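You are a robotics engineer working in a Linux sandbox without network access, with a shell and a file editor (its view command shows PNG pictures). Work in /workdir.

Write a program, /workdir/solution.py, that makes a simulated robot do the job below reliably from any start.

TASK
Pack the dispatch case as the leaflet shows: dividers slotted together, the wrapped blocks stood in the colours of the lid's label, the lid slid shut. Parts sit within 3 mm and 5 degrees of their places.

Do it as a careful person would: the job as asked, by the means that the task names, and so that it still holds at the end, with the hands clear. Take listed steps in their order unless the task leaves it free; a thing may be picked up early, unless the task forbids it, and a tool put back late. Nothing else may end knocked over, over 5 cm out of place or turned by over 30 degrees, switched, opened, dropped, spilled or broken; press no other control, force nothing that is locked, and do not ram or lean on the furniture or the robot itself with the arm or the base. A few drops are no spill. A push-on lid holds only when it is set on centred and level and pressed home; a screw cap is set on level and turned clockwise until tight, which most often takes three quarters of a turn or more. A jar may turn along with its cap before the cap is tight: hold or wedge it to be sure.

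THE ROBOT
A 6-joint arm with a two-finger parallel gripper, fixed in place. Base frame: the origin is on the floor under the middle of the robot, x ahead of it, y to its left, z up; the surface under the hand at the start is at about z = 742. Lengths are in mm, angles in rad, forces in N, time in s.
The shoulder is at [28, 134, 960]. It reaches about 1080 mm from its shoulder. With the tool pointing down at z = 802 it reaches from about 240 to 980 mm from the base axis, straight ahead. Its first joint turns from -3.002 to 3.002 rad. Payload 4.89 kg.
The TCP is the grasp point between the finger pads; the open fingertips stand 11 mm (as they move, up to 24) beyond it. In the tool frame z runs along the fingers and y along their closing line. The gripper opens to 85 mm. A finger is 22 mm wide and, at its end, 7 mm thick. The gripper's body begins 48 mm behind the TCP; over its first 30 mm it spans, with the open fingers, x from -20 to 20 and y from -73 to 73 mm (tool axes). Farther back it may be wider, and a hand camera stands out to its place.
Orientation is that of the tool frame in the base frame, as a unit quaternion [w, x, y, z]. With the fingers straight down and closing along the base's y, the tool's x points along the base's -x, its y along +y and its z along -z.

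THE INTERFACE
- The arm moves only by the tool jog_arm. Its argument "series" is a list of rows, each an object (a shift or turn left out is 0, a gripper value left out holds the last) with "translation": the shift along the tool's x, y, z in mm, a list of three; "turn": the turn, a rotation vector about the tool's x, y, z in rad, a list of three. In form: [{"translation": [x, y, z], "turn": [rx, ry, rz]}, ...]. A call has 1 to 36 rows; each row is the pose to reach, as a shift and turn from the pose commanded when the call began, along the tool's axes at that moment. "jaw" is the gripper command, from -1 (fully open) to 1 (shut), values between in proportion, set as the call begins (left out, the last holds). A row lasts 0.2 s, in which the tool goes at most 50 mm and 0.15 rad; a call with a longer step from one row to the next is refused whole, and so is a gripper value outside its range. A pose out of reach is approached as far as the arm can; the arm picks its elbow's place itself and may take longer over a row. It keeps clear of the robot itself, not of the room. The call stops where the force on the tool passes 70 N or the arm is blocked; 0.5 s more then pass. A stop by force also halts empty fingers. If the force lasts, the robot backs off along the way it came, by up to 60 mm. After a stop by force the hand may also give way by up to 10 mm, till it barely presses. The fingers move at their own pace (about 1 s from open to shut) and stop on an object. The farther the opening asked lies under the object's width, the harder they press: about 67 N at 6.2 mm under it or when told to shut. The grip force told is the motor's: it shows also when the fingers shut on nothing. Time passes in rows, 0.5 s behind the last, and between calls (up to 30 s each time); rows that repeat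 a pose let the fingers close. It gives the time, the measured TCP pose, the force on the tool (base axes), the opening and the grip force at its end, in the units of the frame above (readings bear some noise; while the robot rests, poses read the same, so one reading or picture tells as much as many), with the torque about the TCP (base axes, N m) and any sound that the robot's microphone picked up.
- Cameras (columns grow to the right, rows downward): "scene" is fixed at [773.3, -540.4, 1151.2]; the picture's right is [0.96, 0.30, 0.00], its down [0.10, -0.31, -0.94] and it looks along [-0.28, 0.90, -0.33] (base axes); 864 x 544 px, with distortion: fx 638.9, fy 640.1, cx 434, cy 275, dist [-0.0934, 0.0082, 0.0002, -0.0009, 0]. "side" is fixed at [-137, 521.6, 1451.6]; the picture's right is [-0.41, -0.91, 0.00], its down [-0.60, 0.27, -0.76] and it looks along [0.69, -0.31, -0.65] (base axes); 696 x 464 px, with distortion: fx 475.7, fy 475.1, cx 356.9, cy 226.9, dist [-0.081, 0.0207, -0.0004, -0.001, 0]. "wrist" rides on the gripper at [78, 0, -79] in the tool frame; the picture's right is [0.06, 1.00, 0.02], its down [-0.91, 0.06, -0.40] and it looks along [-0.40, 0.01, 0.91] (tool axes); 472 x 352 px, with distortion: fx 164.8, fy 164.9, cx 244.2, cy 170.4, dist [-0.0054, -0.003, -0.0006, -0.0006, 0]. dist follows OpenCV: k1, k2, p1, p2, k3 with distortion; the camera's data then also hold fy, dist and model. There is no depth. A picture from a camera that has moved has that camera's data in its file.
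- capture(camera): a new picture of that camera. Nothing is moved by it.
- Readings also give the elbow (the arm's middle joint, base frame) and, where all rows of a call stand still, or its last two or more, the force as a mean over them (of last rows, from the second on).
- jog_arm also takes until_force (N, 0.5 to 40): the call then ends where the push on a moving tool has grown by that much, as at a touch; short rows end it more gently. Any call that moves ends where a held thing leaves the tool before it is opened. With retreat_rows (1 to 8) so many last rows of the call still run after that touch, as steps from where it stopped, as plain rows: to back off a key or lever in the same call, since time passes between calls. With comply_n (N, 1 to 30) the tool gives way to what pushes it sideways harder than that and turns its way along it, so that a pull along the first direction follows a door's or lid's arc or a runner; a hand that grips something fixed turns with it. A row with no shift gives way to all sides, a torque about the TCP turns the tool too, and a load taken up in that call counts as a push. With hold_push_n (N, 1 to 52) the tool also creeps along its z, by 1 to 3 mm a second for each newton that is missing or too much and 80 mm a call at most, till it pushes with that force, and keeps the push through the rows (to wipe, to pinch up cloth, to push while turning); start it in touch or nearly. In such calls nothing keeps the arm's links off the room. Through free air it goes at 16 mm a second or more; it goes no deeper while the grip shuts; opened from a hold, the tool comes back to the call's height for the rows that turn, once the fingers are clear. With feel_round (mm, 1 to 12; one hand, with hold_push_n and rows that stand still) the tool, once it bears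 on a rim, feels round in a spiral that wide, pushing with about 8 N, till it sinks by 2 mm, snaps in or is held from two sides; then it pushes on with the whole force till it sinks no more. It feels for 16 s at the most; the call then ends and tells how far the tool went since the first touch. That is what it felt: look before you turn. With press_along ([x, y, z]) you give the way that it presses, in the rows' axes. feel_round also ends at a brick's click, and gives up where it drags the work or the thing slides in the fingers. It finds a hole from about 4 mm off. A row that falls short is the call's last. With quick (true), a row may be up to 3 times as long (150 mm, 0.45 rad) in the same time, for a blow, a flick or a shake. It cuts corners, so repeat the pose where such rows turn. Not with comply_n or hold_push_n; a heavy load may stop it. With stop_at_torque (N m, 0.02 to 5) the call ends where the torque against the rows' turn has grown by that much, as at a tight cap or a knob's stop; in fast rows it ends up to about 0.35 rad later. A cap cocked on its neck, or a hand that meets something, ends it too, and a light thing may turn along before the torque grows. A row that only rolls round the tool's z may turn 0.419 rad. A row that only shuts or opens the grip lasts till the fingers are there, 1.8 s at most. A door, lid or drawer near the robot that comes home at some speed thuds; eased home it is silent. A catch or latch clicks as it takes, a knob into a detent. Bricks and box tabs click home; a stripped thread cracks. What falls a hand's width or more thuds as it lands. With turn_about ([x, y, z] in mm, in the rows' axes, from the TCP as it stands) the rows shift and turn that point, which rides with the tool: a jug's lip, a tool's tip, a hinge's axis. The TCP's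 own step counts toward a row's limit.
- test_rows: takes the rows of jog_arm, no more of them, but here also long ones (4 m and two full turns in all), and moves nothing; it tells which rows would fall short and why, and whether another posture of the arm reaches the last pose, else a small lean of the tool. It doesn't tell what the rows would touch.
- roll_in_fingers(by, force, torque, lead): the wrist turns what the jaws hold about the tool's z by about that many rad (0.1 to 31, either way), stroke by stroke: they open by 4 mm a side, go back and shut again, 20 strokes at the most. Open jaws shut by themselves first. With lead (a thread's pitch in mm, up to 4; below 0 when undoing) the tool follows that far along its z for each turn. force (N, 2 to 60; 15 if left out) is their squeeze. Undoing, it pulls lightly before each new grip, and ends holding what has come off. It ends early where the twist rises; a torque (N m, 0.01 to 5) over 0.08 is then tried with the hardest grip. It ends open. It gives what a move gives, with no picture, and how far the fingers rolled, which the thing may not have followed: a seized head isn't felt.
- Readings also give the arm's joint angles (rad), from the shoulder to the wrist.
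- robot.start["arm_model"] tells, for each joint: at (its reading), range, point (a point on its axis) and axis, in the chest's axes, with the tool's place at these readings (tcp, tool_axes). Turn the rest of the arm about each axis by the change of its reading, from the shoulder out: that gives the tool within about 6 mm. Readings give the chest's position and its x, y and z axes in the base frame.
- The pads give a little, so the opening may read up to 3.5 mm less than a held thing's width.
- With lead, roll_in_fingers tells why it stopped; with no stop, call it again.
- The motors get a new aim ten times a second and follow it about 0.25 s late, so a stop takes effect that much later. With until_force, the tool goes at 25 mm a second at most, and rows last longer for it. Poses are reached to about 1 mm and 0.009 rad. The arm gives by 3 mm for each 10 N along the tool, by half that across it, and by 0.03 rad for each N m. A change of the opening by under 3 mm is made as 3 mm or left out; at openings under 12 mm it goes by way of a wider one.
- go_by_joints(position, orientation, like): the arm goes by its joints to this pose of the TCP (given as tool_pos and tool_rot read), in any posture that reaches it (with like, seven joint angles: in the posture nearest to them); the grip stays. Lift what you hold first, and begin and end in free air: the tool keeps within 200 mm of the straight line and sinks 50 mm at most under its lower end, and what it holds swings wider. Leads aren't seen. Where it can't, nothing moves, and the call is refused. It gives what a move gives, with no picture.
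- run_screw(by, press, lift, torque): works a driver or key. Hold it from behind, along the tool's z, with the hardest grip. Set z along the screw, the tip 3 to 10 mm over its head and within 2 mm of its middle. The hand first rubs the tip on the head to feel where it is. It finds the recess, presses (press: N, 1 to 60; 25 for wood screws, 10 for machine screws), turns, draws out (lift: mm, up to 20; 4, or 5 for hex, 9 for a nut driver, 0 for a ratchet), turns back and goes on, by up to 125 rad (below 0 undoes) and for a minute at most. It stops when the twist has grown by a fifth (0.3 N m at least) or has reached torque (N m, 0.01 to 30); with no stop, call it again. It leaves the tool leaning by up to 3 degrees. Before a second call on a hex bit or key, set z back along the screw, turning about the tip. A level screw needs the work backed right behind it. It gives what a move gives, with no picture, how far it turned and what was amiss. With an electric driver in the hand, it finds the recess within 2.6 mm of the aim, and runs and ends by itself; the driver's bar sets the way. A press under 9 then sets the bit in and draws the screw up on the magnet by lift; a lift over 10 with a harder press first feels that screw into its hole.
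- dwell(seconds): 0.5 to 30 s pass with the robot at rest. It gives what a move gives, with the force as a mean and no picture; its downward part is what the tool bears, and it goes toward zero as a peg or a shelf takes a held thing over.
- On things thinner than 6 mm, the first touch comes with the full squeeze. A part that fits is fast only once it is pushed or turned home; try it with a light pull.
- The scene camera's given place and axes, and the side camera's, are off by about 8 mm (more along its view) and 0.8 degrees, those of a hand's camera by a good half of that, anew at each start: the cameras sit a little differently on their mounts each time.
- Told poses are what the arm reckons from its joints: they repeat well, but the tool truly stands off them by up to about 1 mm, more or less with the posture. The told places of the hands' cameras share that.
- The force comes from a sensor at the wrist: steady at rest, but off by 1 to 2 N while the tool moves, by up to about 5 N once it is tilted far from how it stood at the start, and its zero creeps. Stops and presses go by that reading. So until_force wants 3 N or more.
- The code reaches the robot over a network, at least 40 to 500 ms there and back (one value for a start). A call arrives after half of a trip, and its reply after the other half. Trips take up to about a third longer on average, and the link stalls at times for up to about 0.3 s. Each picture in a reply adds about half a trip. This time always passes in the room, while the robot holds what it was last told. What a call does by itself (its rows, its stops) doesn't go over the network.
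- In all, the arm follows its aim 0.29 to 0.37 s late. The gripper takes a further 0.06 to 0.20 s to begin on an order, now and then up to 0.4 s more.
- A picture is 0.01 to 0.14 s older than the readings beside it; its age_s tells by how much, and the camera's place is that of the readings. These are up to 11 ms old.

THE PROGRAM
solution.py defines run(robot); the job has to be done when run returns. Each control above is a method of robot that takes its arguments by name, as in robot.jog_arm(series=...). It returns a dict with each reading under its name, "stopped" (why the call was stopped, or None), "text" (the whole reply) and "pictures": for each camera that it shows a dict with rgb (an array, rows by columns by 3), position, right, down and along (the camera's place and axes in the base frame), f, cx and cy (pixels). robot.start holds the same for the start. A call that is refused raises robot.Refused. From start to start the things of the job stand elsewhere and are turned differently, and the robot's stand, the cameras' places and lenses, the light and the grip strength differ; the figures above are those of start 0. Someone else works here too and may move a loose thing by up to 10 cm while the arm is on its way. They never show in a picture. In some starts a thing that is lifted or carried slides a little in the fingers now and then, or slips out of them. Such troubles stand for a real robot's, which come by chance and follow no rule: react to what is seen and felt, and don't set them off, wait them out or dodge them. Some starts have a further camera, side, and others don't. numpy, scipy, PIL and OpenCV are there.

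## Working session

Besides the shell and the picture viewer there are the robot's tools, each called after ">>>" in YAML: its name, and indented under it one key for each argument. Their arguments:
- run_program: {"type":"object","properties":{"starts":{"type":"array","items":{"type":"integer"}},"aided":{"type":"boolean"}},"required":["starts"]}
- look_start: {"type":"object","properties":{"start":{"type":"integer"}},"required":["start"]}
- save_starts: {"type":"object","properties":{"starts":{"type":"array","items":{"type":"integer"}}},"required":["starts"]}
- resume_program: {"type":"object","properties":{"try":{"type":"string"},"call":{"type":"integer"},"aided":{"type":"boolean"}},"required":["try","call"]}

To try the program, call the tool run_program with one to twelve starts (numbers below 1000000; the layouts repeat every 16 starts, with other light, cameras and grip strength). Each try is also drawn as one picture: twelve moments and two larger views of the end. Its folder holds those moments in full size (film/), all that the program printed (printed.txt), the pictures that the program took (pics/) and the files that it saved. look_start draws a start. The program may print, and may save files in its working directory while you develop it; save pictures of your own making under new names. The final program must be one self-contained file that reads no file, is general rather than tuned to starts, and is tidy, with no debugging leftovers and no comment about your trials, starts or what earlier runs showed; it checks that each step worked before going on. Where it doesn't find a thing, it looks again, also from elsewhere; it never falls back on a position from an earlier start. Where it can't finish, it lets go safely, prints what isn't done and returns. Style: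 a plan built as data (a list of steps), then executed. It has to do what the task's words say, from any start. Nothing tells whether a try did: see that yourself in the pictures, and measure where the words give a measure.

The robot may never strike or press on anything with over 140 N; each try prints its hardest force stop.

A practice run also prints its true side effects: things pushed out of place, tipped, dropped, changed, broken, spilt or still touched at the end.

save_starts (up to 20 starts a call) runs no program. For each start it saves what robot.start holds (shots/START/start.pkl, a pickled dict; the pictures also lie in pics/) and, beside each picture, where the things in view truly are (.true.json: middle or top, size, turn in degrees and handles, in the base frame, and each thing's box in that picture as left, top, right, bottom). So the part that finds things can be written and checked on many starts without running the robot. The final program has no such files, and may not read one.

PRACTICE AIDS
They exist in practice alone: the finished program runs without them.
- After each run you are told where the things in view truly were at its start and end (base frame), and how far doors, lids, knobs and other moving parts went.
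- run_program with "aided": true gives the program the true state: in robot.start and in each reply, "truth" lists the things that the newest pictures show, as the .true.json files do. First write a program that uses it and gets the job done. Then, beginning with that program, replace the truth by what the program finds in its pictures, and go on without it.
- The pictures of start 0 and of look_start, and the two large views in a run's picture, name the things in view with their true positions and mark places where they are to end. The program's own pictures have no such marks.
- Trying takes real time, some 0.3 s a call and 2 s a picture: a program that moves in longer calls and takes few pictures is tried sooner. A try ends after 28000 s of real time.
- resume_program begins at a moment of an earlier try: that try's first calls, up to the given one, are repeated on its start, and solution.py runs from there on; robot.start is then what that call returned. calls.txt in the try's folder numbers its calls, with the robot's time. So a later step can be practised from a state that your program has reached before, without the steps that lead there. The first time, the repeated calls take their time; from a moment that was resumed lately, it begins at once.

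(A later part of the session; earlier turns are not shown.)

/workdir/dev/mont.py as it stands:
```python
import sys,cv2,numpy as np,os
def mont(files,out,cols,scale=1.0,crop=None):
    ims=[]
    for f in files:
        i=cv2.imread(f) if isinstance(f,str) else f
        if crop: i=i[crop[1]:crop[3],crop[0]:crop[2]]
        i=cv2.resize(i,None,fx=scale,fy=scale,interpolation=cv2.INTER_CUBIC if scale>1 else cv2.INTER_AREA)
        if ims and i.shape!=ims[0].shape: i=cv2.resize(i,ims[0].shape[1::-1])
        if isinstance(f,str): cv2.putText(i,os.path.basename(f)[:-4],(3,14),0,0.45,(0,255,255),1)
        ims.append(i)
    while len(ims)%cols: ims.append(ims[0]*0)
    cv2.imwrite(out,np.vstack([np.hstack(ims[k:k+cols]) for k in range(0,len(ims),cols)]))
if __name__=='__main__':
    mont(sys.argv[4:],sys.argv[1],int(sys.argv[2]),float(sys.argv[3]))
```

```bash
cd /workdir; cat src/p4_bench.py
```

```text
# ---------------------------------------------------------------- the bench

BENCH_Z = 742.0
CRUISE = 175.0
CAMERA_OUT = 80.0
JOINT_BALL = np.array([60 * np.divide(way, np.linalg.norm(way)) for way in product((-1, 0, 1), repeat=3) if any(way)])
ON_BENCH, ANY_WAY = (6, 6, 0, 0, 0, 0.15, 0), (5, 5, 5, 0.15, 0.15, 0.15, 0)
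SEARCHES = {  # kind: how many places are tried, the turn that leaves it alike, its foot's heights, the least merit
    "long": (20, PI, (0, 4), 0.3), "short": (50, PI, (0, 4), 0.3), "block": (40, PI / 2, (0,), 0.16),
}
LEDGES = (0, 7, 15, 37, 58, 69, 81)     # the heights at which a dropped part may lie


class Bench:
    """Knows what stands where, from the pictures of the hand camera, and moves the hand about above it all."""

    def __init__(self, robot, arm):
        self.robot, self.arm = robot, arm
        self.bracket, self.mount = inv(arm.pose) @ told_pose(robot.start["pictures"]["wrist"]), np.eye(4)
        self.z, self.scale, self.ground = BENCH_Z, 1.0, np.zeros(3)
        self.case = self.leaflet = self.grid = self.heights = None
        self.label = {}
        self.loose = []         # parts on the bench
        self.packed = []        # parts in the case, in its frame
        self.held = None        # the part in the hand, in the tool's frame
        self.doubtful = []      # what seemed a part from afar, but not from near by
        self.missing = set()    # the kinds of which a part may have fallen over

    def model(self, kind):
        return Thing(kind, np.eye(4), self.scale)

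    @property
    def lid(self):
        return next((part for part in self.loose if part.kind == "lid"), None)

    def things(self):
        fixed = [thing for thing in (self.case, self.leaflet) if thing]
        return fixed + self.loose + [part.moved(self.case.pose) for part in self.packed]

    # ---- room to move

    def bulk(self, tool, opening):
        """Points all over the hand and the wrist joints."""
        joints = self.arm.wrist(tool)[:, None] + JOINT_BALL
        return np.vstack([apply(tool, hand_points(round(opening))), *joints])

    def load(self, tool):
        """Points all over the hand as it is now and what it holds."""
        points = self.bulk(tool, self.arm.opening)
        return np.vstack([points, self.held.moved(tool).outline()]) if self.held else points

    def clearance(self, points, *ignored):
        """How far the points keep from the known things."""
        return min(thing.distances(points).min() for thing in self.things() if thing not in ignored)

    def crowding(self, points):
        """How deep the points may reach into things that are no part of the job."""
        cells = (points[:, 1::-1] - self.grid[0, 0, 1::-1]) / (self.grid[0, 1, 0] - self.grid[0, 0, 0])
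        heights = map_coordinates(self.heights, cells.T, order=0, mode="nearest")
        return max(0.0, (heights - np.abs(points[:, 2] - self.z)).max())

    def free_spots(self, radius, count=10):
        """Places of the bare bench, well within reach, that leave the most room round a part of that radius."""
        cells = self.grid.reshape(-1, 3)
        room = cv2.distanceTransform(np.uint8(self.heights == 0), cv2.DIST_L2, 5).ravel() * 5
        room = np.min([room] + [thing.distances(cells + 4 * UP) for thing in self.things()], axis=0)
        cost = np.linalg.norm(cells[:, :2] - self.arm.aim[:2, 3], axis=1) - 15 * np.minimum(room - radius, 45)
        cost += 20 * np.maximum(0, np.abs(np.linalg.norm(cells[:, :2] - self.arm.shoulder[:2], axis=1) - 650) - 190)
        spots = []
        for _ in range(count):
            spots.append(cells[cost.argmin()])
            cost[np.linalg.norm(cells - spots[-1], axis=1) < 30] = np.inf
        return spots

    def cruise(self, *tools):
        """The height of the TCP at which the hand, turned as in any of these poses, passes over everything."""
        hang = max(tool[2, 3] - self.load(tool)[:, 2].min() for tool in tools)
        top = max([self.z + RIM] + [part.outline()[:, 2].max() for part in self.loose])
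        return max(self.z + CRUISE, top + hang + 20)

    def rise(self):
        for _ in range(2):
            lack = self.cruise(self.arm.aim) - self.arm.aim[2, 3]
            if lack > 1:
                self.arm.move(self.arm.within_reach(shift(z=lack) @ self.arm.aim), step=25)

    def passable(self, tool):
        return self.arm.posture(tool)[1] > 3 and not (self.leaflet and self.leaflet.distances(self.load(tool)[::5]).min() < 20)

    def travel(self, goal, **options):
        """Goes up, across and down to the goal, keeping in front of the leaflet."""
        arm = self.arm
        level = self.cruise(arm.aim, *arm.path(arm.aim, goal))
        start, over = (arm.within_reach(shift(z=max(0.0, level - pose[2, 3])) @ pose) for pose in (arm.aim, goal))
        for back in range(0, 160, 30):
            corners = [start, arm.nearer(start, back), arm.nearer(over, back), over]
            if all(map(self.passable, arm.path(*corners[1:3]))):
                break
        across = [pose for a, b in zip(corners, corners[1:]) for pose in arm.path(a, b)]
        if not arm.follow(arm.path(arm.aim, start, 25) + across + arm.path(over, goal, 25) + [goal], **options):
            raise Trouble("the arm was stopped on its way")

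    # ---- looking

    def look(self):
        picture = self.robot.capture(camera="wrist")["pictures"]["wrist"]
        view = View(picture, self.bracket, self.mount, self.arm.opening)
        view.balance(self.ground, self.z)
        view.covers = [thing for thing in self.things() if thing is not self.leaflet]
        view.covers += [self.held.moved(view.tool)] if self.held else []
        return view

    def look_from(self, xy, height, roll=0.0, lean=0.0):
        """A view with the TCP over `xy`, or as near as the arm gets; at roll 0 the camera is on the robot's side."""
        pose = pointing_down(*xy, self.z + height, self.arm.bearing(xy) + PI + roll, lean)
        if self.held:
            pose[2, 3] = max(pose[2, 3], self.cruise(pose))
        self.travel(self.arm.within_reach(pose, 30))
        return self.look()

    def sweep(self, wide=False):
        """Views all along the bench, from in front of the leaflet."""
        middle = apply(inv(self.leaflet.pose), self.case.pose[:3, 3])[0]
        way, side = (1.3, 1) if wide else (1.0, -1)
        stops = [(x - side * CAMERA_OUT, -200, side * PI / 2, 0.0) for x in (-240, -80, 80, 230, 380)]
        stops += [(x, -190, 0.0, 0.15) for x in (420, 220, 20, -200)]
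        return [self.look_from(apply(self.leaflet.pose, (middle + way * x, y, 0))[:2], 190, roll, lean)
                for x, y, roll, lean in stops]

    # ---- finding things

    def find_lid(self, views, middle, radius, spread=ON_BENCH, height=0):
        lid = best_fit(candidates(self.model("lid"), views, middle, radius, self.z + height, 4, cell=3), views, spread)
        return lid if lid and lid.score > 0.45 else None

    def find_case(self, views, middle, radius):
        guesses = candidates(self.model("case"), views, middle, radius, self.z, 3, cell=3, period=2 * PI)
        case = best_fit([guess.nudged(turn(z=flip)) for guess in guesses for flip in (0, PI)], views)
        if not case or case.score < 0.4:
            raise Trouble("the case is not to be seen")
        self.case = case
        for view in views:
            view.covers = [cover for cover in view.covers if cover.kind != "case"] + [case]

    @staticmethod
    def fit_leaflet(foot, views, shifts, scales):
        guesses = [replace(foot.nudged(shift(x=along)), scale=scale) for along, scale in product(shifts, scales)]
        return best_fit([foot] + guesses, views, (30, 8, 0, 0, 0, 0.04, 0.1), (16, 10, 6, 3, 1.5))

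    def find_leaflet(self, views):
        away = unit(self.arm.bearing(self.case.xy))
        feet = candidates(Thing("leaflet", np.eye(4)), views, self.case.xy + 120 * away, 220, self.z, 30, 4, cover=self.case)
        feet = [foot.nudged(turn(z=PI * (foot.pose[:2, 1] @ away < 0))) for foot in feet]
        feet = [foot for foot in feet if (foot.xy - self.case.xy) @ foot.pose[:2, 1] > 55]
        feet = [foot for foot in feet if colour_of(foot, views)][:3] + feet[:12:3]
        fits = [self.fit_leaflet(foot, views, (-30, 30), (0.92,)) for foot in feet]
        leaflet = max(fits, key=lambda fit: fit.score + 0.15 * bool(colour_of(fit, views)), default=None)
        if not leaflet or leaflet.score < 0.35:
            raise Trouble("the leaflet is not to be seen")
        self.leaflet = leaflet

    def find_standing(self, kind, views):
        """Adds the parts of a kind that stand on the bench or in the rack, the surest first."""
        count, period, feet, least = SEARCHES[kind]
        found = []
        for foot in feet:
            for guess in candidates(self.model(kind), views, self.case.xy, 560, self.z + foot, count, period=period):
                if colour_of(guess, views):
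                    part = self.refit(guess, views)
                    found.append(replace(part, score=part.score * guess.score, colour=colour_of(part, views)))
        for part in sorted(found, key=lambda part: -part.score):
            if part.score > least and part.colour and self.clearance(part.points(SWATCHES[kind])) > 8:
                self.loose.append(replace(part, score=part.score / (1 + sum(map(part.may_be, self.doubtful)))))

    def find_fallen(self, kind, views):
        """Adds a part of the kind that lies on its side, if a closer look bears one out."""
        model = self.model(kind).resting((0, 1, 0))
        guesses = [guess for height in LEDGES
                   for guess in candidates(model, views, self.case.xy, 480, self.z + height, 8, 2.5, 2 * PI)]
        guesses = [settle(guess, views, ANY_WAY, pivot=model.middle) for guess in guesses if colour_of(guess, views)]
        for _ in range(3):
            guesses = [guess for guess in guesses if guess.score > 0.3 and not any(map(guess.may_be, self.loose))]
            if not guesses:
                return
            guess = max(guesses, key=lambda guess: guess.score)
            middle = (guess.pose @ guess.middle)[:2, 3]
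            near = [self.look_from(middle, 150, roll) for roll in (-2.3, -0.8, 0.8, 2.3)]
            flipped = guess.nudged(model.middle @ turn(x=PI) @ inv(model.middle))
            part = best_fit([guess, flipped], near, ANY_WAY, (5, 3, 2, 1.5), model.middle)
            level = model.moved(shift(*middle, self.z) @ turn(z=yaw_of(part.pose @ inv(model.pose))))
            level = self.refit(level, near)
            part = level if level.score > part.score - 0.05 else part
            if part.score > 0.6 and colour_of(part, near):
                return self.loose.append(replace(part, colour=colour_of(part, near)))
            guesses = [other for other in guesses if not other.may_be(guess)]

    @staticmethod
    def refit(part, views):
        """The part, fitted to the views without tilting it."""
        if part.kind in NOTCHES and not part.fallen:
            return best_fit([part.nudged(shift(x=x)) for x in (0, -5, 5)], views, (4, 4, 1.5, 0, 0, 0.1, 0))
        return settle(part, views, pivot=inv(part.pose) @ shift(*(part.pose @ part.middle)[:3, 3]))

    def take_stock(self, views):
        """Finds the case and all loose parts anew, and how high everything else on the bench stands."""
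        self.find_case(views, self.case.xy, 150)
        self.leaflet = self.fit_leaflet(self.leaflet, views, (-70, -35, 0, 35, 70), (0.87, 1.0))
        lids = (self.find_lid(views, self.case.xy, 450, ANY_WAY if height else ON_BENCH, height) for height in LEDGES)
        lid = next(filter(None, lids), None)
        fallen = [self.refit(part, views) for part in self.loose if part.fallen]
        self.loose = ([lid] if lid else []) + [part for part in fallen if part.score > 0.5]
        for kind, count in COUNTS.items():
            if sum(part.kind == kind for part in self.packed) < count:
                if kind in self.missing:
                    self.find_fallen(kind, views)
                self.find_standing(kind, views)
        self.missing.clear()
        self.grid = plane_grid(self.case.xy, 620, self.z, 5)
        heights, cells = relief(views, self.grid), self.grid.reshape(-1, 3) + 4 * UP
        for thing in self.things():
            heights[thing.distances(cells).reshape(heights.shape) < 12] = 0
        self.heights = cv2.dilate(heights, np.ones((3, 3), np.uint8))

    def survey(self, wide=False):
        self.loose = [part for part in self.loose if part.fallen]
        self.take_stock(self.sweep(wide))

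    def check_case(self, view, least=0.6):
        """Follows small shifts of the case."""
        case = settle(self.case, [view], (5, 5, 0, 0, 0, 0.05, 0), (6, 3, 2, 1.5))
        if case.score < least:
            raise Trouble("the case is not where it was")
        self.case = case

    # ---- the first look round

    def spot_lid(self):
        """Looks for the lid from high up, first where the scene camera points."""
        scene = self.robot.start["pictures"]["scene"]
        eye, along = np.array(scene["position"]), np.array(scene["along"])
        bearing = self.arm.bearing(eye + along * (self.z + 60 - eye[2]) / along[2])
        for aside in (0.0, 0.5, -0.5, -1.0, 0.1, 1.0):
            view = self.look_from(self.arm.shoulder[:2] + 480 * unit(bearing + aside), 300, lean=0.2)
            lid = self.find_lid([view], view.pose[:2, 3], 450, (8, 8, 15, 0, 0, 0.1, 0))
            if lid:
                return lid, view
        raise Trouble("the lid is not to be seen")

    def calibrate(self, things, views, reaches):
        score = calibrate(self.mount, list(product(things, views)), reaches)
        if score < 0.45:
            self.mount[:] = np.eye(4)
            raise Trouble("the views don't agree")
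        self.z, self.scale = things[0].pose[2, 3], things[0].scale

    def get_bearings(self):
        """Finds everything, reads the label, and measures the camera's mount, the bench's height and the scale."""
        self.case, self.heights, self.loose = None, None, []
        lid, lookout = self.spot_lid()
        over = lid.xy + 30 * unit(self.arm.bearing(lid.xy))
        views = [lookout] + [self.look_from(over, 135, roll) for roll in (-2.4, -0.9, 0.7, 2.2)]
        self.calibrate([lid], views, (10, 8, 6, 4, 2.5, 1.5))
        ring = lid.points([[(*unit(angle) * (115, 95), 0) for angle in np.linspace(0, 2 * PI, 60)]])
        around = np.vstack([colours[seen] for colours, seen in (view.colours(ring) for view in views)])
        self.ground = np.log(np.median(around, axis=0) + 10)
        for view in views:
            view.balance(self.ground, self.z)
        self.read_label(lid, views)
        self.find_case(views, lid.xy, 380)
        over = self.case.xy - 70 * unit(self.arm.bearing(self.case.xy))
        views += [self.look_from(over, 190, roll) for roll in (PI / 2, -PI / 2)]
        self.find_leaflet(views)
        sweep = self.sweep()
        self.calibrate([lid, self.case], views + sweep, (4, 2.5, 1.5, 1.5))
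        self.leaflet.pose[2, 3] = self.z
        self.take_stock(sweep)

    def read_label(self, lid, views):
        for column, row in product(COLUMNS, ROWS):
            x, y = LABEL_PITCH * (column, row)
            swatch = lid.points([(x + np.sign(x) * a, y + b, BOARD) for a in (3, 7) for b in (-5, 0, 5)])
            self.label[column, row] = colour_at(swatch, views, TONES["label"])
        if not all(self.label.values()):
            raise Trouble("the label can't be read")

    def raise_by(self, error):
        """Takes up a felt error of height: everything seen, and so the camera too, is that much higher."""
        self.z += error
        for thing in [self.case, self.leaflet] + self.loose:
            thing.pose = shift(z=error) @ thing.pose
        self.mount[:] = inv(self.bracket) @ shift(z=-error) @ self.bracket @ self.mount
```

```bash
cd /workdir; sed -n 1,330p src/p5_skills.py
```

```text
# ---------------------------------------------------------------- handling the parts

@dataclass(frozen=True)
class Hold:
    """How a kind of thing is held."""
    width: float            # between the pads
    tips: float             # the height of the fingertips on it
    room: float             # how much wider the jaws open
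    sure: float             # the least share of its edges that a close look must bear out
    play: tuple = ()        # how far it may sit off in the fingers: x, y, z and the turns about them


DIVIDER_HOLD = Hold(BOARD, DIVIDER_TOP - 13, 16, 0.6, (0, 0.3, 0, 0, 0, 0.004))
HOLDS = {
    "long": DIVIDER_HOLD,
    "short": DIVIDER_HOLD,
    "block": Hold(BLOCK_SIDE, BLOCK_TOP - 12, 12, 0.36, (1, 0, 1, 0, 0.02, 0)),
    "lid": Hold(KNOB_WIDTH, 10, 20, 0.6, (2, 1, 2, 0.02, 0.03, 0.05)),
    "case": Hold(WALL, RIM - 10, 12, 0.6),
}
FALLEN_PLAY = (1, 0.3, 1, 0, 0.04, 0.004)
PROP_ANGLE = 0.12
SOFT_SQUEEZE = 0.68     # how far under its width a block is gripped: from 1 mm on, the jaws would dent it
RELEASE_ROOM = 4.0
HOVER = 55.0
LEANS = (0.0, 0.25, -0.25, 0.45, -0.45, 0.65, -0.65, 0.85, -0.85)


@dataclass
class Grip:
    pose: np.ndarray        # of the tool, in the frame of the part
    width: float
    lean: float = 0.0
    up: tuple = (0, 0, 1)   # the part's axis that points up when it is set down from this grip


class Hand:
    """Takes parts from the bench, however they lie, and sets them down."""

    def __init__(self, bench):
        self.bench, self.arm = bench, bench.arm
        self.grip = None

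    # ---- choosing a grip

    def upright_grip(self, kind, yaw=0.0, lean=0.0, x=0.0):
        scale = self.bench.scale
        width, height = HOLDS[kind].width * scale, HOLDS[kind].tips * scale + 3 - 12 * abs(lean)
        return Grip(pointing_down(x * scale, 0, height, yaw, lean) @ shift(z=3 - fingertip(width)), width, abs(lean))

    def grips(self, part):
        """The ways to take a part. One that has fallen over is taken aslant, to be turned up by a quarter turn:
        a block onto its foot, a flat divider onto its end, and from there onto its foot."""
        up = up_axis(part.pose)
        if up[2]:
            return [self.upright_grip(part.kind, lean=lean) for lean in LEANS if up[2] > 0]
        if part.kind == "block":
            next_up, width, depths = UP, BLOCK_SIDE * part.scale, (19, 42)
        elif up[1]:
            next_up, width, depths = np.eye(3)[0], DIVIDER_TOP * part.scale, (5.2, 30)
        else:
            next_up, width, depths = UP, BOARD * part.scale, (18, 24)
        corner = (up + next_up) * np.ptp(part.shape.boxes[0], axis=0) / 2 * part.scale - depths @ np.array([up, next_up])
        grips = []
        for lean, side in product((0.45, 0.62, 0.79, 0.95), (1, -1)):
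            y, z = side * np.cross(up, next_up), -np.cos(lean) * up - np.sin(lean) * next_up
            tips = part.middle @ shift(*corner + FINGER_HALF * (np.sin(lean) * up + np.cos(lean) * next_up))
            tips[:3, :3] = np.column_stack([np.cross(y, z), y, z])
            pose = tips @ shift(z=-fingertip(width))
            if self.headroom(part.resting(next_up).pose @ pose, width) > 0:
                grips.append(Grip(pose, width, 1 + abs(lean - 0.79), tuple(next_up)))
        return grips

    @staticmethod
    def headroom(tool, opening):
        """The height of the hand's lowest point, less a margin that grows away from the fingertips."""
        points = hand_points(round(opening))
        return (apply(tool, points)[:, 2] - 0.1 * np.maximum(0, -points[:, 2])).min()

    def merit(self, tool, opening, *ignored):
        """How well the hand can stand at a pose; below 0 it can't."""
        bench = self.bench
        if not self.arm.reaches(tool, shift(z=HOVER + 15) @ tool) or self.headroom(tool, opening) < bench.z:
            return -100.0
        points = bench.bulk(tool, opening)
        room = bench.clearance(points, *ignored) - 1.3
        drawbacks = bench.crowding(points) / 40 + 0.1 * self.arm.posture(tool)[0] ** 2
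        return min(room, 4.0) / (1 + drawbacks) if room > 0 else room

    def best_grip(self, parts):
        """The best of the least slanted grips that there is room for, as (part, its twin, grip), or None."""
        options = [(part, twin, grip) for part in parts for twin in part.twins() for grip in self.grips(twin)]
        for _, group in groupby(sorted(options, key=lambda option: option[2].lean), lambda option: option[2].lean):
            group = list(group)
            merits = [self.merit(twin.pose @ grip.pose, grip.width + HOLDS[part.kind].room, part) * (1 + part.score)
                      for part, twin, grip in group]
            if max(merits) > 0:
                return group[np.argmax(merits)]
        return None

    # ---- taking and letting go

    def inspect(self, part, grip):
        """Looks at a part closely from two sides, ending above the grip, and corrects its place and colour."""
        bench, opening = self.bench, grip.width + HOLDS[part.kind].room
        hovers = [shift(z=HOVER) @ part.pose @ grip.pose]
        aside = max((hovers[0] @ turn(z=roll) for roll in (PI / 2, -PI / 2)), key=lambda tool: self.merit(tool, opening))
        if self.merit(aside, opening) > 0:
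            hovers.insert(0, aside)
        views = []
        for hover in hovers:
            bench.travel(hover, jaw=jaw_command(opening))
            views.append(bench.look())
        seen = bench.refit(part, views)
        _log("seen", part.kind, (inv(part.pose) @ seen.pose)[:3, 3], round(seen.score, 2))
        if seen.score < HOLDS[part.kind].sure:
            bench.doubtful.append(part)
            raise Trouble("the part is not where it was")
        part.pose = seen.pose
        if part.kind == "block":
            part.colour = colour_of(seen, views)

    def holding(self):
        held = self.bench.held
        if held and held.kind == "block":
            return self.arm.mean_squeeze() > 0.35
        return bool(held) and self.arm.squeeze > 5 and abs(self.arm.opening + 1 - self.grip.width) < 3.2

    def close_on(self, kind, width):
        """Shuts the jaws on a part. A block is first squared up, then pinched till a light grip takes."""
        arm = self.arm
        if kind != "block":
            return arm.jaws(width - 3 if width > 30 else 0)
        arm.jaws(width - 0.2)
        for enough in np.linspace(1.4, 0.6, 6):
            arm.jaws(width + RELEASE_ROOM)
            arm.jaws(width - SOFT_SQUEEZE)
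            if arm.squeeze > enough and arm.mean_squeeze() > enough - 0.2:
                break

    def grasp(self, part, grip):
        """Goes down from above the grip and closes on the part."""
        bench, arm = self.bench, self.arm
        goal = part.pose @ grip.pose
        if not (arm.move(shift(z=24) @ goal, step=15, rest=1) and arm.move(goal, step=4, until_force=6)):
            raise Trouble("the fingers met something on the way down")
        off = inv(goal) @ arm.pose
        self.close_on(part.kind, grip.width)
        self.grip, bench.loose = grip, [other for other in bench.loose if other is not part]
        bench.held = replace(part, pose=inv(grip.pose @ shift(x=off[0, 3], z=off[2, 3]) @ turn(y=rotvec(off)[1])))
        if not self.holding():
            self.let_go()
            raise Trouble("the fingers didn't close on the part")

    def lift(self):
        self.arm.move_by(20 * UP, step=7)
        if not self.holding():
            raise Trouble("the part has slipped out of the fingers")

    def release_opening(self):
        return max(13.0, self.grip.width + RELEASE_ROOM)

    def let_go(self, wider=0.0):
        self.arm.jaws(self.release_opening() + wider)
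        self.bench.held = None

    def check_held(self, view):
        """The held part as the view shows it in the fingers."""
        held = self.bench.held
        if not self.holding():
            raise Trouble("the part has slipped out of the fingers")
        play = FALLEN_PLAY if held.fallen else HOLDS[held.kind].play
        pads = inv(held.pose) @ shift(z=fingertip(self.arm.opening) - 6)
        seen = settle(held.moved(view.tool), [view], (*play, 0), (6, 4, 2.5, 1.5), pads)
        return seen.moved(inv(view.tool))

    def places(self, model):
        """Where a part may be set down. A divider would hardly stand on its end, so it is leant against the case."""
        bench = self.bench
        if not model.fallen:
            spots = bench.free_spots(np.linalg.norm(model.outline()[:, :2], axis=1).max())
            return [model.moved(shift(*spot) @ turn(z=yaw)) for spot in spots for yaw in np.arange(8) * PI / 4]
        out = RIM * np.tan(PROP_ANGLE) + BOARD / 2 + 2
        feet = [turn(z=yaw) @ shift(along, (across + out) * bench.scale, 0.4) @ turn(x=PROP_ANGLE)
                for yaw, across, half in ((PI, CASE_Y, CASE_X), (PI / 2, CASE_X, CASE_Y), (0, CASE_Y, CASE_X))
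                for along in np.linspace(22 - half, half - 22, 5)]
        return [model.moved(bench.case.pose @ foot @ turn(z=flip)) for foot in feet for flip in (0, PI)]

    def set_down(self):
        """Stands the held part on a free place of the bench, and returns it."""
        bench, arm, held = self.bench, self.arm, self.bench.held

        def merit(place):
            room = bench.clearance(place.outline(), place.fallen and bench.case) - 10
            hand = self.merit(place.pose @ inv(held.pose), self.release_opening() + 6)
            return min(room, hand) / (1 + bench.crowding(place.outline()) / 5)

        places = self.places(held.resting(self.grip.up))
        merits = np.array([merit(place) for place in places]) * np.linspace(1, 0.7, len(places))
        places = [places[k] for k in np.argsort(-merits) if merits[k] > 0]
        if not places:
            raise Trouble("there is no room to set the part down")
        place = next((place for place in places if self.best_grip([place])), places[0])
        bench.travel(shift(z=HOVER + 10) @ place.pose @ inv(held.pose))
        view, before = bench.look(), bench.case.pose
        if place.fallen:
            bench.check_case(view, 0.45)
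            place = place.moved(bench.case.pose @ inv(before))
        goal = place.pose @ inv(self.check_held(view).pose)
        near = shift(z=7) @ goal
        arm.move(shift(z=HOVER + 7) @ goal)
        arm.follow(arm.path(arm.aim, near, 5) + arm.path(near, shift(z=-1) @ goal, 1), until_force=4)
        if arm.pose[2, 3] > near[2, 3]:
            raise Trouble("the part met something on the way down")
        self.let_go(wider=6)
        arm.move_by(40 * UP, step=8)
        bench.loose.append(place)
        return place

    def fetch(self, kind, colour, wanted):
        """Takes one of the `wanted` likeliest parts of a kind and colour, upright and with the hand upright.

        A part that can only be taken aslant is first set down elsewhere, and so is a neighbour that is in the way.
        """
        bench = self.bench
        for _ in range(8):
            parts = [part for part in bench.loose if (part.kind, part.colour) == (kind, colour)]
            parts = sorted(parts, key=lambda part: -part.score - part.fallen)[:wanted]
            if not parts:
                bench.missing.add(kind)
                raise Trouble("no such part is to be seen")
            choice = self.best_grip([part for part in parts if part.fallen]) or self.best_grip(parts)
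            neighbours = [other for other in bench.loose
                          if other is not parts[0] and other.distances(parts[0].outline()).min() < 45]
            neighbours.sort(key=lambda other: other.distances(parts[0].outline()).min())
            choice = choice or next(filter(None, (self.best_grip([other]) for other in neighbours)), None)
            if not choice:
                break
            part, twin, grip = choice
            part.pose, expected = twin.pose, part.colour
            self.inspect(part, grip)
            if part.colour == expected:
                self.grasp(part, grip)
                self.lift()
                if part in parts and not grip.lean:
                    return
                self.set_down()
        raise Trouble("the hand can't get at the part")


# ---------------------------------------------------------------- packing the case

WIGGLES = ((0, 2, 0), (0, 2, 1), (0, 2, -1), (2, 3, 0), (-2, 3, 0), (3, 3, 1), (-3, 3, -1))  # along, across, twist
QUARTERS = np.arange(4) * PI / 2


class Packer:
    """The steps of the job and their checks. A step raises Trouble where it can't go on."""

    def __init__(self, robot):
        self.arm = Arm(robot)
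        self.bench = Bench(robot, self.arm)
        self.hand = Hand(self.bench)
        self.seen_in_cell = False

    def place(self, x, y, z=FLOOR, yaw=0.0):
        """A pose in the case's frame, given in nominal sizes."""
        return shift(*np.multiply((x, y, z), self.bench.scale)) @ turn(z=yaw)

    def touch(self, x, y, z, yaws, margin, force):
        """Sets the shut fingers down on a point of the case. Returns how much higher than `z` they met it."""
        bench, arm = self.bench, self.arm

        def tool(yaw, above):
            return bench.case.at(x, y, z) @ pointing_down(0, 0, fingertip(0) + above, yaw)

        yaw = max(yaws, key=lambda yaw: self.hand.merit(tool(yaw, 5), 0))
        bench.travel(tool(yaw, RIM - z + 20), jaw=1.0)
        bench.check_case(bench.look())
        arm.move(tool(yaw, RIM - z + margin + 4), step=15)
        near, beyond = tool(yaw, margin), tool(yaw, -margin - 4)
        free = arm.follow(arm.path(arm.aim, near, 5) + arm.path(near, beyond, 1), until_force=force)
        error = arm.pose[2, 3] - tool(yaw, 0)[2, 3]
        arm.move_by((RIM - z + 15 - error) * UP, step=15)
        return -np.inf if free else error

    def look_round(self):
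        self.bench.get_bearings()

    def rim_is_felt(self):
        """Feels whether the case's rim is where the pictures put it, and takes up the small error that is left."""
        error = self.touch(WALL / 2 - CASE_X, 0, RIM, QUARTERS, 8, 5)
        if abs(error) < 10:
            self.bench.raise_by(error)
        return abs(error) < 10

    # ---- bringing a part to its place

    def line_up(self, place):
        """Brings the held part to a pose in the case's frame, going by pictures that show both."""
        bench = self.bench
        for _ in range(4):
            view = bench.look()
            bench.check_case(view)
            seen = self.hand.check_held(view)
            held = bench.held if seen.kind == "block" else seen     # a block shows badly against the dark case
            error = inv(view.tool) @ bench.case.pose @ place @ inv(held.pose)
            _log("error", error[:3, 3], rotvec(error) * 1000)
            if self.arm.correct(error, step=4, rest=2, until_force=6) <= 1:
                return

    def hold_over(self, place, above):
        """Lines the held part up `above` its place, turned so that the hand has most room.

        Returns from how far above the place the part has to be let go, as the hand doesn't fit deep into the case.
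        """
        bench = self.bench

        def tool(yaw, height):
            return bench.case.pose @ shift(z=height) @ place @ turn(z=yaw) @ inv(bench.held.pose)

        for drop in np.arange(1, 45, 1.5):
            merit, yaw = max((self.hand.merit(tool(yaw, drop), self.hand.release_opening()), yaw)
                             for yaw in np.arange(0, 2 * PI, SEARCHES[bench.held.kind][1]))
            if merit > 0:
                bench.travel(tool(yaw, above + 10))
                self.line_up(shift(z=above) @ place @ turn(z=yaw))
                return drop
```

```bash
cd /workdir; sed -n 331,800p src/p5_skills.py; cat src/p6_plan.py dev/tail.py
```

```text
        raise Trouble("the hand has no room at the case")

    # ---- dividers

    def work_down(self, goal, free):
        """Lowers the held divider to the goal. Where it bears on an edge, it is wiggled there till it sinks in."""
        arm = self.arm
        for _ in range(5):
            pose = goal
            if not arm.move(goal, step=2.5, rest=2, until_force=8):
                pose = shift(z=max(0, round(arm.pose[2, 3] - goal[2, 3] - 2))) @ goal
                arm.move(pose, step=2, rest=2)
            for along, across, twist in WIGGLES:
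                if arm.force[2] - free < 2:
                    break
                print("wiggle", along, across, twist, round(arm.force[2] - free, 1))
                sweep = [0, 0.5, 1, 0.5, 0, -0.5, -1, -0.5, 0]
                arm.follow([pose @ shift(along, across * k) @ turn(z=twist * LEAST_TURN) for k in sweep] + [pose] * 3)
            if arm.force[2] - free >= 2 or not self.hand.holding():
                return False
            if pose[2, 3] - goal[2, 3] < 0.5:
                return True
        return False

    def slot_divider(self, kind, x, y, yaw):
        bench, arm = self.bench, self.arm
        if not bench.held:
            self.hand.fetch(kind, next(iter(TONES[kind])), COUNTS[kind] - sum(part.kind == kind for part in bench.packed))
        rim, sill = (np.array([RIM, SILL]) - FLOOR) * bench.scale
        drop = self.hold_over(self.place(x, y, yaw=yaw), rim + 7)
        start, free = arm.aim, arm.force[2]
        goals = [shift(z=round(height - rim - 7)) @ start for height in (rim - 3, sill - 3, drop)]
        if not all(self.work_down(goal, free) for goal in goals) and arm.pose[2, 3] > goals[-1][2, 3] + 8:
            arm.move(start, step=5, until_force=10)
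            raise Trouble("the divider doesn't go in")
        self.hand.let_go()
        arm.move(start, step=12)

    def divider_is_seated(self, kind, x, y, yaw):
        """Presses the divider home with the fingertips and feels its height."""
        for force in (8, 20):
            proud = self.touch(x, y, FLOOR + DIVIDER_TOP, (yaw, yaw + PI), 4, force)
            print(kind, "proud", round(proud, 1))
            if not 2 < proud < 20:
                break
        if abs(proud) <= 2:
            self.bench.packed.append(Thing(kind, self.place(x, y, yaw=yaw), self.bench.scale))
        return abs(proud) <= 2

    # ---- blocks

    def stand_block(self, column, row):
        bench, arm = self.bench, self.arm
        colour = bench.label[column, row]
        if not bench.held:
            wanted = list(bench.label.values()).count(colour) - sum(part.colour == colour for part in bench.packed)
            self.hand.fetch("block", colour, wanted)
        above = (RIM - FLOOR) * bench.scale + 4
        drop = self.hold_over(self.place(column * PITCH, row * PITCH), above)
        start = arm.aim
        arm.move_by((drop - above) * UP, step=3, until_force=5)
        if start[2, 3] - arm.pose[2, 3] < above - drop - 6 or self.hand.check_held(bench.look()).score < 0.26:
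            arm.move(start, step=10)
            raise Trouble("the block doesn't go in")
        self.hand.let_go()
        self.seen_in_cell = True
        arm.move(shift(z=8) @ start, step=12, rest=1)

    def block_is_in(self, column, row):
        """Looks at the cell: from three sides, unless the block was just seen going in."""
        bench = self.bench
        sure, self.seen_in_cell = self.seen_in_cell, False
        block = Thing("block", self.place(column * PITCH, row * PITCH), bench.scale, colour=bench.label[column, row])
        cell = block.moved(bench.case.pose).xy
        views = [bench.look()] if sure else [bench.look_from(cell, 150, roll) for roll in (-1.6, 0, 1.6)]
        bench.check_case(views[-1])
        seen = settle(block.moved(bench.case.pose), views, (2, 2, 0, 0, 0, 0.1, 0))
        off = np.abs((inv(bench.case.pose @ block.pose) @ seen.pose)[:2, 3]).max()
        _log("block in", round(seen.score, 2), round(off, 1))
        if seen.score > 0.25 if sure else seen.score > 0.42 and off < 3:
            bench.packed.append(block)
        return block in bench.packed

    # ---- the lid

    def lid_places(self):
        """The lid's poses in the case's frame: just before its grooves, and shut."""
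        height = (SILL + LIP - BOARD) / 2
        return self.place(CASE_X + LID_X + 4, 0, height), self.place(WALL - CASE_X + LID_X, 0, height)

    def sliding_merit(self, yaw):
        """How well the lid can be slid in with the hand turned by `yaw` on its knob; below 0 it can't."""
        bench, grip = self.bench, self.hand.upright_grip("lid", yaw)
        entry, shut = (bench.case.pose @ place for place in self.lid_places())
        room = bench.clearance(bench.model("lid").moved(entry).outline(), bench.case, bench.lid) - 8
        if room < 0:
            return room
        return min(self.hand.merit(pose @ grip.pose, 30, bench.lid) for pose in (entry, shift(z=3) @ shut))

    def lid_has_room(self):
        return any(self.sliding_merit(yaw) > 0 for yaw in QUARTERS)

    def roomier_place(self):
        """The nearest pose to which the case can be drawn so that the lid has room to spare."""
        bench, case = self.bench, self.bench.case
        sides = [point for z in (0, 30, 60) for edge in rectangle(-CASE_X, CASE_X, -CASE_Y, CASE_Y, z)
                 for point in np.linspace(*edge, 16)]

        def passes(x, y, yaw):
            points = case.nudged(shift(x, y) @ turn(z=yaw)).points(sides)
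            return bench.clearance(points, bench.case) > 4 and not bench.crowding(points)

        moves = np.array(list(product(range(-140, 141, 20), range(-140, 141, 20), (0, -0.2, 0.2, -0.4, 0.4))))
        try:
            for move in sorted(moves, key=lambda move: np.linalg.norm(move * (1, 1, 80))):
                bench.case = case.nudged(shift(*0.85 * move[:2]) @ turn(z=0.85 * move[2]))
                if self.lid_has_room() and all(passes(*move * part) for part in (1, 0.7, 0.4)):
                    return case.pose @ shift(*move[:2]) @ turn(z=move[2])
        finally:
            bench.case = case
        raise Trouble("there is no room for the lid")

    def make_room(self):
        """Where the lid couldn't enter, draws the case a little way over the bench by its end wall."""
        bench, hand = self.bench, self.hand
        if self.lid_has_room():
            return
        bench.survey()
        if self.lid_has_room():
            return
        goal = self.roomier_place()
        grips = [hand.upright_grip("case", yaw, x=WALL / 2 - CASE_X) for yaw in (PI / 2, -PI / 2)]
        grip = max(grips, key=lambda grip: min(hand.merit(pose @ grip.pose, 25, bench.case) for pose in (bench.case.pose, goal)))
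        hand.inspect(bench.case, grip)
        hand.grasp(bench.case, grip)
        self.arm.move(goal @ grip.pose, step=3, rest=1, until_force=20)
        hand.let_go(wider=6)
        bench.case.pose = goal
        self.arm.move_by(30 * UP, step=10)
        bench.find_case([bench.look_from(bench.case.xy, CRUISE, roll) for roll in (-1, 1)], bench.case.xy, 150)

    def take_lid(self):
        """Takes the lid by its knob. It is lifted unless it already lies in its grooves; returns whether it does."""
        bench, hand, lid = self.bench, self.hand, self.bench.lid
        if not lid:
            raise Trouble("the lid is not to be seen")
        entered = np.abs((inv(bench.case.pose @ self.lid_places()[1]) @ lid.pose)[1:3, 3]).max() < 4

        def merit(twin, yaw):
            at_knob = hand.merit(twin.pose @ hand.upright_grip("lid", yaw).pose, 40, lid)
            return min(at_knob, self.sliding_merit(yaw)) * (2 - np.cos(yaw))

        twins = [twin for twin in lid.twins() if not entered or twin.pose[:3, 0] @ bench.case.pose[:3, 0] > 0]
        twin, yaw = max(product(twins, QUARTERS), key=lambda option: merit(*option))
        lid.pose, grip = twin.pose, hand.upright_grip("lid", yaw)
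        hand.inspect(lid, grip)
        hand.grasp(lid, grip)
        if not entered:
            hand.lift()
        return entered

    def lid_gap(self):
        """How far the held lid still has to go."""
        view = self.bench.look()
        self.bench.check_case(view, 0.35)
        return (inv(self.bench.case.pose @ self.lid_places()[1]) @ view.tool @ self.hand.check_held(view).pose)[0, 3]

    def enter_lid(self):
        bench, arm = self.bench, self.arm
        entry, shut = self.lid_places()
        bench.travel(bench.case.pose @ shift(z=30) @ entry @ inv(bench.held.pose))
        for z in (0, 0.8, -0.8, 1.6, -1.6):
            self.line_up(shift(z=z) @ entry)
            start, entered = arm.aim, False
            try:
                arm.move_by(-12 * bench.case.pose[:3, 0], step=1.5, rest=1, until_force=4)
                entered = self.lid_gap() < entry[0, 3] - shut[0, 3] - 10
            finally:
                if not entered:
                    arm.move(start, step=5, rest=1)
            if entered:
                return
        raise Trouble("the lid doesn't go into its grooves")

    def slide_lid(self):
        bench, arm = self.bench, self.arm
        if bench.held and not self.lid_has_room():
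            self.hand.set_down()
        if not bench.held:
            self.make_room()
        if bench.held or not self.take_lid():
            self.enter_lid()
        try:
            for _ in range(7):
                gap = self.lid_gap()
                _log("lid gap", gap)
                if gap < 1:
                    break
                stroke, step = (min(gap - 4, 50), 5) if gap > 8 else (gap + 0.7, 1)
                arm.move_by(-stroke * bench.case.pose[:3, 0], step=step, rest=1, until_force=5)
        finally:
            self.hand.let_go(wider=4)
            arm.move_by(40 * UP, step=10)

    def lid_is_shut(self):
        bench = self.bench
        view = bench.look_from(bench.case.xy, CRUISE)
        bench.check_case(view)
        shut = bench.model("lid").moved(bench.case.pose @ self.lid_places()[1])
        seen = settle(shut, [view], (5, 2, 2, 0.02, 0.02, 0.03, 0))
        print("lid", (inv(shut.pose) @ seen.pose)[:3, 3].round(1), round(seen.score, 2))
        return seen.score > 0.6 and np.abs((inv(shut.pose) @ seen.pose)[:3, 3]).max() < 2.2

    # ---- when something has gone wrong

    def get_clear(self):
        """Lifts the hand clear, and notes a part that is no longer in it."""
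        bench = self.bench
        bench.rise()
        if bench.held and not self.hand.holding():
            bench.missing.add(bench.held.kind)
            self.hand.let_go()

    def recover(self, attempt):
        """Looks at everything afresh. A held part is set down, to be taken anew, unless it is the first mishap.

        Returns whether the hand came away empty from the case, so that the step may be done after all.
        """
        bench = self.bench
        self.get_clear()
        if bench.heights is None:
            return False
        left_in_case = not bench.held and np.linalg.norm(self.arm.pose[:2, 3] - bench.case.xy) < CASE_X
        bench.survey(wide=attempt % 2 == 0)
        if bench.held and (attempt > 1 or self.hand.grip.lean or bench.held.kind == "block"):
            self.hand.set_down()
        return left_in_case

    def give_up(self):
        with suppress(Trouble):
            self.get_clear()
            if self.bench.held:
                self.hand.set_down()
                self.bench.rise()


# ---------------------------------------------------------------- the job

ATTEMPTS = 6


def plan():
    """The leaflet's steps in its order, each as (name, action, check, their arguments)."""
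    divider, block = (Packer.slot_divider, Packer.divider_is_seated), (Packer.stand_block, Packer.block_is_in)
    steps = [("find the parts and read the label", Packer.look_round, Packer.rim_is_felt, ())]
    steps += [(f"slot in long divider {n}", *divider, ("long", 0, y * PITCH, 0)) for n, y in enumerate((0.5, -0.5), 1)]
    steps += [(f"slot in short divider {n}", *divider, ("short", x * PITCH, 0, PI / 2)) for n, x in enumerate((-1, 0, 1), 1)]
    steps += [(f"stand block {n} of row {m}", *block, (column, row))
              for m, row in enumerate(ROWS, 1) for n, column in enumerate(COLUMNS, 1)]
    return steps + [("slide the lid shut", Packer.slide_lid, Packer.lid_is_shut, ())]


def carry_out(packer, name, action, check, arguments):
    """Does a step and checks it; after a mishap, takes stock and tries again. Returns whether it is done."""
    for attempt in range(ATTEMPTS):
        try:
            if attempt and packer.recover(attempt) and check(packer, *arguments):
                return True
            action(packer, *arguments)
            if check(packer, *arguments):
                return True
            print(f"{name}: the check failed")
        except Trouble as trouble:
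            print(f"{name}: {trouble}")
    return False


def run(robot):
    packer, steps = Packer(robot), plan()
    for index, step in enumerate(steps):
        if not carry_out(packer, *step):
            packer.give_up()
            print("Not done:", "; ".join(name for name, *_ in steps[index:]))
            return
    print("The case is packed and shut.")


# ======== development logging
import sys as _sys, time as _time, pickle as _pickle, builtins as _b, traceback as _tb
np.set_printoptions(precision=2, suppress=True, linewidth=200)
_L=[]; _FITS=[]; _N=[0]; _TR={}; _VIEWS={}; _B=[None]; _OUT=[]; _STATES={}; _TRUTHS={}
def _log(*a): _L.append(f"[{_N[0]}] "+" ".join(str(x) for x in a))
def print(*a): _log("PRINT",*a); _OUT.append(f"[{_N[0]}]"+" ".join(str(x) for x in a)[:110])
class _Robot:
    def __init__(s,r): s.r=r; s.last=None; s.start=r.start; s.Refused=r.Refused; s.truth(r.start)
    def truth(s,o,jaw=False):
        for t in o.get('truth') or []:
            p=np.array(t['centre'],float); old=_TR.setdefault(t['name'],[])
            if not any(np.linalg.norm(p-q)<2.5 and abs(y-t.get('yaw',0))<2.5 for q,y in old):
                old.append((p,t.get('yaw',0))); _log("TRUTH",t['name'],t['centre'],t.get('yaw'),t.get('foot_top_z'))
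        b=_B[0]
        if o.get('truth'): _TRUTHS[_N[0]]=o['truth']
        if b is not None and b.held and o.get('truth') and 'tool_pos' in o and not jaw:
            w,x,y,z=o['tool_rot']; T=shift(*o['tool_pos']); T[:3,:3]=Rotation.from_quat([x,y,z,w]).as_matrix()
            c=b.held.points((0,0,b.held.shape.top/2))
            ts=[(apply(inv(T),t['centre'])-c,t) for t in o['truth'] if b.held.kind in t['name']]
            if ts:
                d,t=min(ts,key=lambda a:np.linalg.norm(a[0]))
                if s.last is None: s.last=(d,t['tilt']); s.mine=np.linalg.norm(d)<10; s.mine and _log('INHAND',d,t['tilt'])
                elif s.mine and (np.linalg.norm(d-s.last[0])>2.3 or abs(t['tilt']-s.last[1])>2): s.last=(d,t['tilt']); _log('SLID',b.held.kind,d.round(1),t['tilt'])
        elif 'tool_pos' in o: s.last=None
    def __getattr__(s,n):
        def call(**k):
            o=getattr(s.r,n)(**k); _N[0]+=1; s.truth(o,'jaw' in k)
            if n=='dwell': _log('dwell',o['gripper_force'])
            elif n!='capture':
                f=_sys._getframe(1)
                while f.f_code.co_name in ('follow','move','move_by','jaws','_follow'): f=f.f_back
                snd=[x for x in o['text'].split('\n') if 'sound' in x.lower() or 'reach' in x.lower() or 'thud' in x.lower() or 'click' in x.lower()]
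                _log(f.f_code.co_name,f.f_lineno,len(k.get('series',[])),{a:round(b,2) if isinstance(b,float) else b for a,b in k.items() if a!='series'} or '','t',o['time'],o['tool_pos'],'F',o.get('mean force',o['ft_force']),'T',o['torque'],'op',o['opening'],o['gripper_force'],o['stopped'] or '',snd or '')
            return o
        return call
_settle=settle
def settle(thing,views,*a,**k):
    r=_settle(thing,views,*a,**k)
    f=_sys._getframe(1)
    while f.f_code.co_name in ('<genexpr>','<listcomp>','best_fit','refit'): f=f.f_back
    if len(views)<=4 and f.f_code.co_name not in('find_lid',):
        d=inv(thing.pose)@r.pose
        _log('  fit',f.f_code.co_name,r.kind,r.colour,r.pose[:3,3],round(np.degrees(yaw_of(r.pose)),1),'d',d[:3,3],(rotvec(d)*1000).round(0),'sc',round(r.score,2))
        for v in views: _FITS.append((getattr(v,'n',0),r.kind,r.pose,r.scale,r.score,f.f_code.co_name,r.colour,r.fallen))
    return r
_look=Bench.look
def _lk(self,*a,**k):
    v=_look(self,*a,**k); v.n=_N[0]; _B[0]=self
    _VIEWS[v.n]=dict(opening=self.arm.opening,mount=self.mount.copy(),bracket=self.bracket,ground=self.ground,z=self.z,by=_sys._getframe(1).f_code.co_name,
        covers=[(c.kind,c.pose.copy(),c.scale,c.score,c.colour,c.fallen) for c in v.covers])
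    return v
Bench.look=_lk
_stock=Bench.take_stock
def _ts(self,*a,**k):
    t=_time.process_time(); r=_stock(self,*a,**k)
    _log('STOCK',round(_time.process_time()-t,1),'z',round(self.z,1),'scale',round(self.scale,3),'mount',self.mount[:3,3],rotvec(self.mount)*1000)
    for t in [self.case,self.leaflet]+self.loose: _log('    ',t.kind,t.colour,t.pose[:3,3],round(np.degrees(yaw_of(t.pose)),1),round(t.pose[2,2],2),round(t.score,2))
    return r
Bench.take_stock=_ts
def _flat(x):
    if isinstance(x,Thing): return ('THING',dict(x.__dict__))
    if isinstance(x,list): return [_flat(y) for y in x]
    if isinstance(x,dict): return {k:_flat(v) for k,v in x.items()}
    return x
_plan=plan
def plan():
    def wrap_(name,act):
        def f(*a):
            _log('=====',name); p=a[0]
            _STATES.setdefault(name,(_N[0],_pickle.dumps(_flat({k:v for k,v in p.bench.__dict__.items() if k not in('robot','arm','grid')}|{'shoulder':p.arm.shoulder,'aim':p.arm.aim,'gridmid':None if p.bench.grid is None else p.bench.grid[124,124]}))))
            return act(*a)
        return f
    return [(n,wrap_(n,a),*g) for n,a,*g in _plan()]
_run=run
def run(robot):
    try: _run(_Robot(robot))
    except Exception: _log(_tb.format_exc()); _OUT.append(_tb.format_exc()[-600:])
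    finally:
        open('log.txt','w').write("\n".join(_L)+"\n"); _pickle.dump((_VIEWS,_FITS),open('views.pkl','wb')); _pickle.dump((_STATES,_TRUTHS),open('states.pkl','wb'))
        _b.print("\n".join(_OUT[-1:]),'cpu',round(_time.process_time()))
```

```bash
cd /workdir; ls runs | tail -8; ls runs/023_start35 | head; cat dev/lg.sh dev/lib.py dev/mkresume.py dev/show.py dev/ed.py
```

```text
022_start35
022_start37
022_start6
022_start8
023_start12
023_start35
023_start6
023_start8
calls.txt
film
film.png
log.txt
pics
printed.txt
solution.py
states.pkl
views.pkl
#!/bin/bash
# lg.sh run from to [pattern]
awk -v a=$2 -v b=$3 '{n=substr($1,2)+0; if(n>=a&&n<=b)print}' /workdir/runs/$1/log.txt | grep -E "${4:-.}" | sed -E "s/ t [0-9.]+//; s/: the force on the tool changed.*/ touch/; s/until_force/uf/; s/  +/ /g; s/, /,/g" | cut -c1-${5:-170}
import glob,sys,time,pickle
sys.path.insert(0,'/workdir/dev')
for f in sorted(glob.glob('/workdir/src/p*.py')): exec(compile(open(f).read(),f,'exec'))
from mont import mont
np.set_printoptions(precision=2,suppress=True,linewidth=200)
def draw(view,things,k=2,mask=True):
    im=cv2.resize(view.rgb[...,::-1].astype('u1'),None,fx=k,fy=k,interpolation=cv2.INTER_CUBIC)
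    if mask:
        m=cv2.resize(view.free.astype('u1'),None,fx=k,fy=k); cv2.drawContours(im,cv2.findContours(m,cv2.RETR_LIST,1)[0],-1,(255,0,0),1)
    for t in things:
        P=t.points(t.shape.points); uv,s=view.shows(apply(inv(view.pose),P)); s&=~t.hides(view.pose[:3,3],P)
        for u in ((uv[s]+.5)*k-.5).round().astype(int): cv2.circle(im,tuple(map(int,u)),0 if k<3 else 1,(0,255,0),-1)
    return im
def desc(t): return f"{t.kind} {t.colour} {t.pose[:3,3]} yaw {np.degrees(yaw_of(t.pose)):.1f} s {t.scale:.3f} sc {t.score:.2f}"
def load7(s):
    C=pickle.load(open('/workdir/dev/cal.pkl','rb'))
    T,log=pickle.load(open(f'/workdir/runs/007_start{s}/data.pkl','rb'))
    mount,lp,cp,sc=C[s]; br=inv(log[0][2])@told_pose(log[0][1])
    V=[View(p,br,mount,op) for tag,p,tool,op,aim in log]
    lid,case=Thing('lid',lp,sc),Thing('case',cp,sc)
    ring=lid.points([[(*(unit(a)*(115,95)),0) for a in np.linspace(0,2*PI,60)]])
    g=np.median(np.vstack([t[k] for t,k in (v.tones(ring) for v in V[:1]+V[10:14])]),0)
    for v in V: v.balance(g,cp[2,3]); v.covers=[case]
    return T,V,lid,case
import json,os
class Run:
    def __init__(s,name):
        s.d=f'/workdir/runs/{name}'; s.meta,s.fits=pickle.load(open(s.d+'/views.pkl','rb'))
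    def view(s,n,mount=None):
        m=s.meta[n]; f=sorted(glob.glob(s.d+'/pics/*_wrist.png'),key=lambda x:int(os.path.basename(x).split('_')[0]))[-len(s.meta):][sorted(s.meta).index(n)][:-4]; p=json.load(open(f+'.json')); p['rgb']=cv2.imread(f+'.png')[...,::-1]
        v=View(p,m['bracket'],m['mount'] if mount is None else mount,m['opening']); v.balance(m['ground'],m['z']); v.covers=[Thing(*c) for c in m['covers']]; v.n=n
        return v
    def things(s,n): return [Thing(k,p,sc,score,*r) for m,k,p,sc,score,by,*r in s.fits if m==n]
    def by(s,*names): return [n for n,m in s.meta.items() if m['by'] in names]
# mkresume.py RUN "step name" [last step name] -> dev/resume.py ; prints call
import sys,pickle,base64,zlib
S,_=pickle.load(open(f'/workdir/runs/{sys.argv[1]}/states.pkl','rb'))
name=[k for k in S if sys.argv[2] in k][0]; n,blob=S[name]; count=int(sys.argv[3]) if len(sys.argv)>3 else 99
open('/workdir/dev/resume.py','w').write(f'''
import base64 as _b64, zlib as _zl
def _unflat(x):
    if isinstance(x,tuple) and x and x[0]=='THING': return Thing(**x[1])
    if isinstance(x,list): return [_unflat(y) for y in x]
    if isinstance(x,dict): return {{k:_unflat(v) for k,v in x.items()}}
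    return x
def _init(self,robot):
    d=_unflat(_pickle.loads(_zl.decompress(_b64.b64decode({base64.b64encode(zlib.compress(blob))!r}))))
    a=self.arm=Arm.__new__(Arm); a.robot=robot; a.shoulder=d.pop('shoulder'); a.aim=d.pop('aim'); a.read(robot.dwell(seconds=0.5))
    b=self.bench=Bench.__new__(Bench); g=d.pop('gridmid'); b.__dict__.update(d); b.robot=robot; b.arm=a; b.grid=plane_grid(g[:2],620,g[2],5)
    self.hand=Hand(b); self.seen_in_cell=False
Packer.__init__=_init
_plan2=plan
def plan():
    s=_plan2(); i=[x[0] for x in s].index({name!r}); return s[i:i+{count}]
''')
print(name,n)
from lib import *
# show.py k cols crop run:n,n ...
k=int(sys.argv[1]); cols=int(sys.argv[2]); crop=int(sys.argv[3]); ims=[]
for a in sys.argv[4:]:
    name,ns=a.split(':'); R=Run(name)
    for n in map(int,ns.split(',')):
        v=R.view(n); im=draw(v,R.things(n) or v.covers,k,False)
        if crop:
            c=v.pixels(apply(inv(v.pose)@v.tool,(25,0,45))); x=int(np.clip(c[0]-crop,0,472-2*crop)); y=int(np.clip(c[1]-crop,0,352-2*crop))
            im=im[y*k:(y+2*crop)*k,x*k:(x+2*crop)*k].copy()
        cv2.putText(im,f'{name[9:]}:{n}',(3,14),0,.5,(0,255,255),1); ims.append(im)
mont(ims,'/workdir/dev/a.png',cols)
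def sub(path, old, new):
    s=open(path).read(); assert s.count(old)==1,(path,old,s.count(old)); open(path,'w').write(s.replace(old,new))
def between(path, a, b, new):
    s=open(path).read(); i=s.index(a); j=s.index(b,i) if b else len(s); open(path,'w').write(s[:i]+new+s[j:])
P1,P2,P3,P4,P5,P6=['/workdir/src/'+n for n in 'p1_arm.py p2_shapes.py p3_vision.py p4_bench.py p5_skills.py p6_plan.py'.split()]
TAIL='/workdir/dev/tail.py'
```

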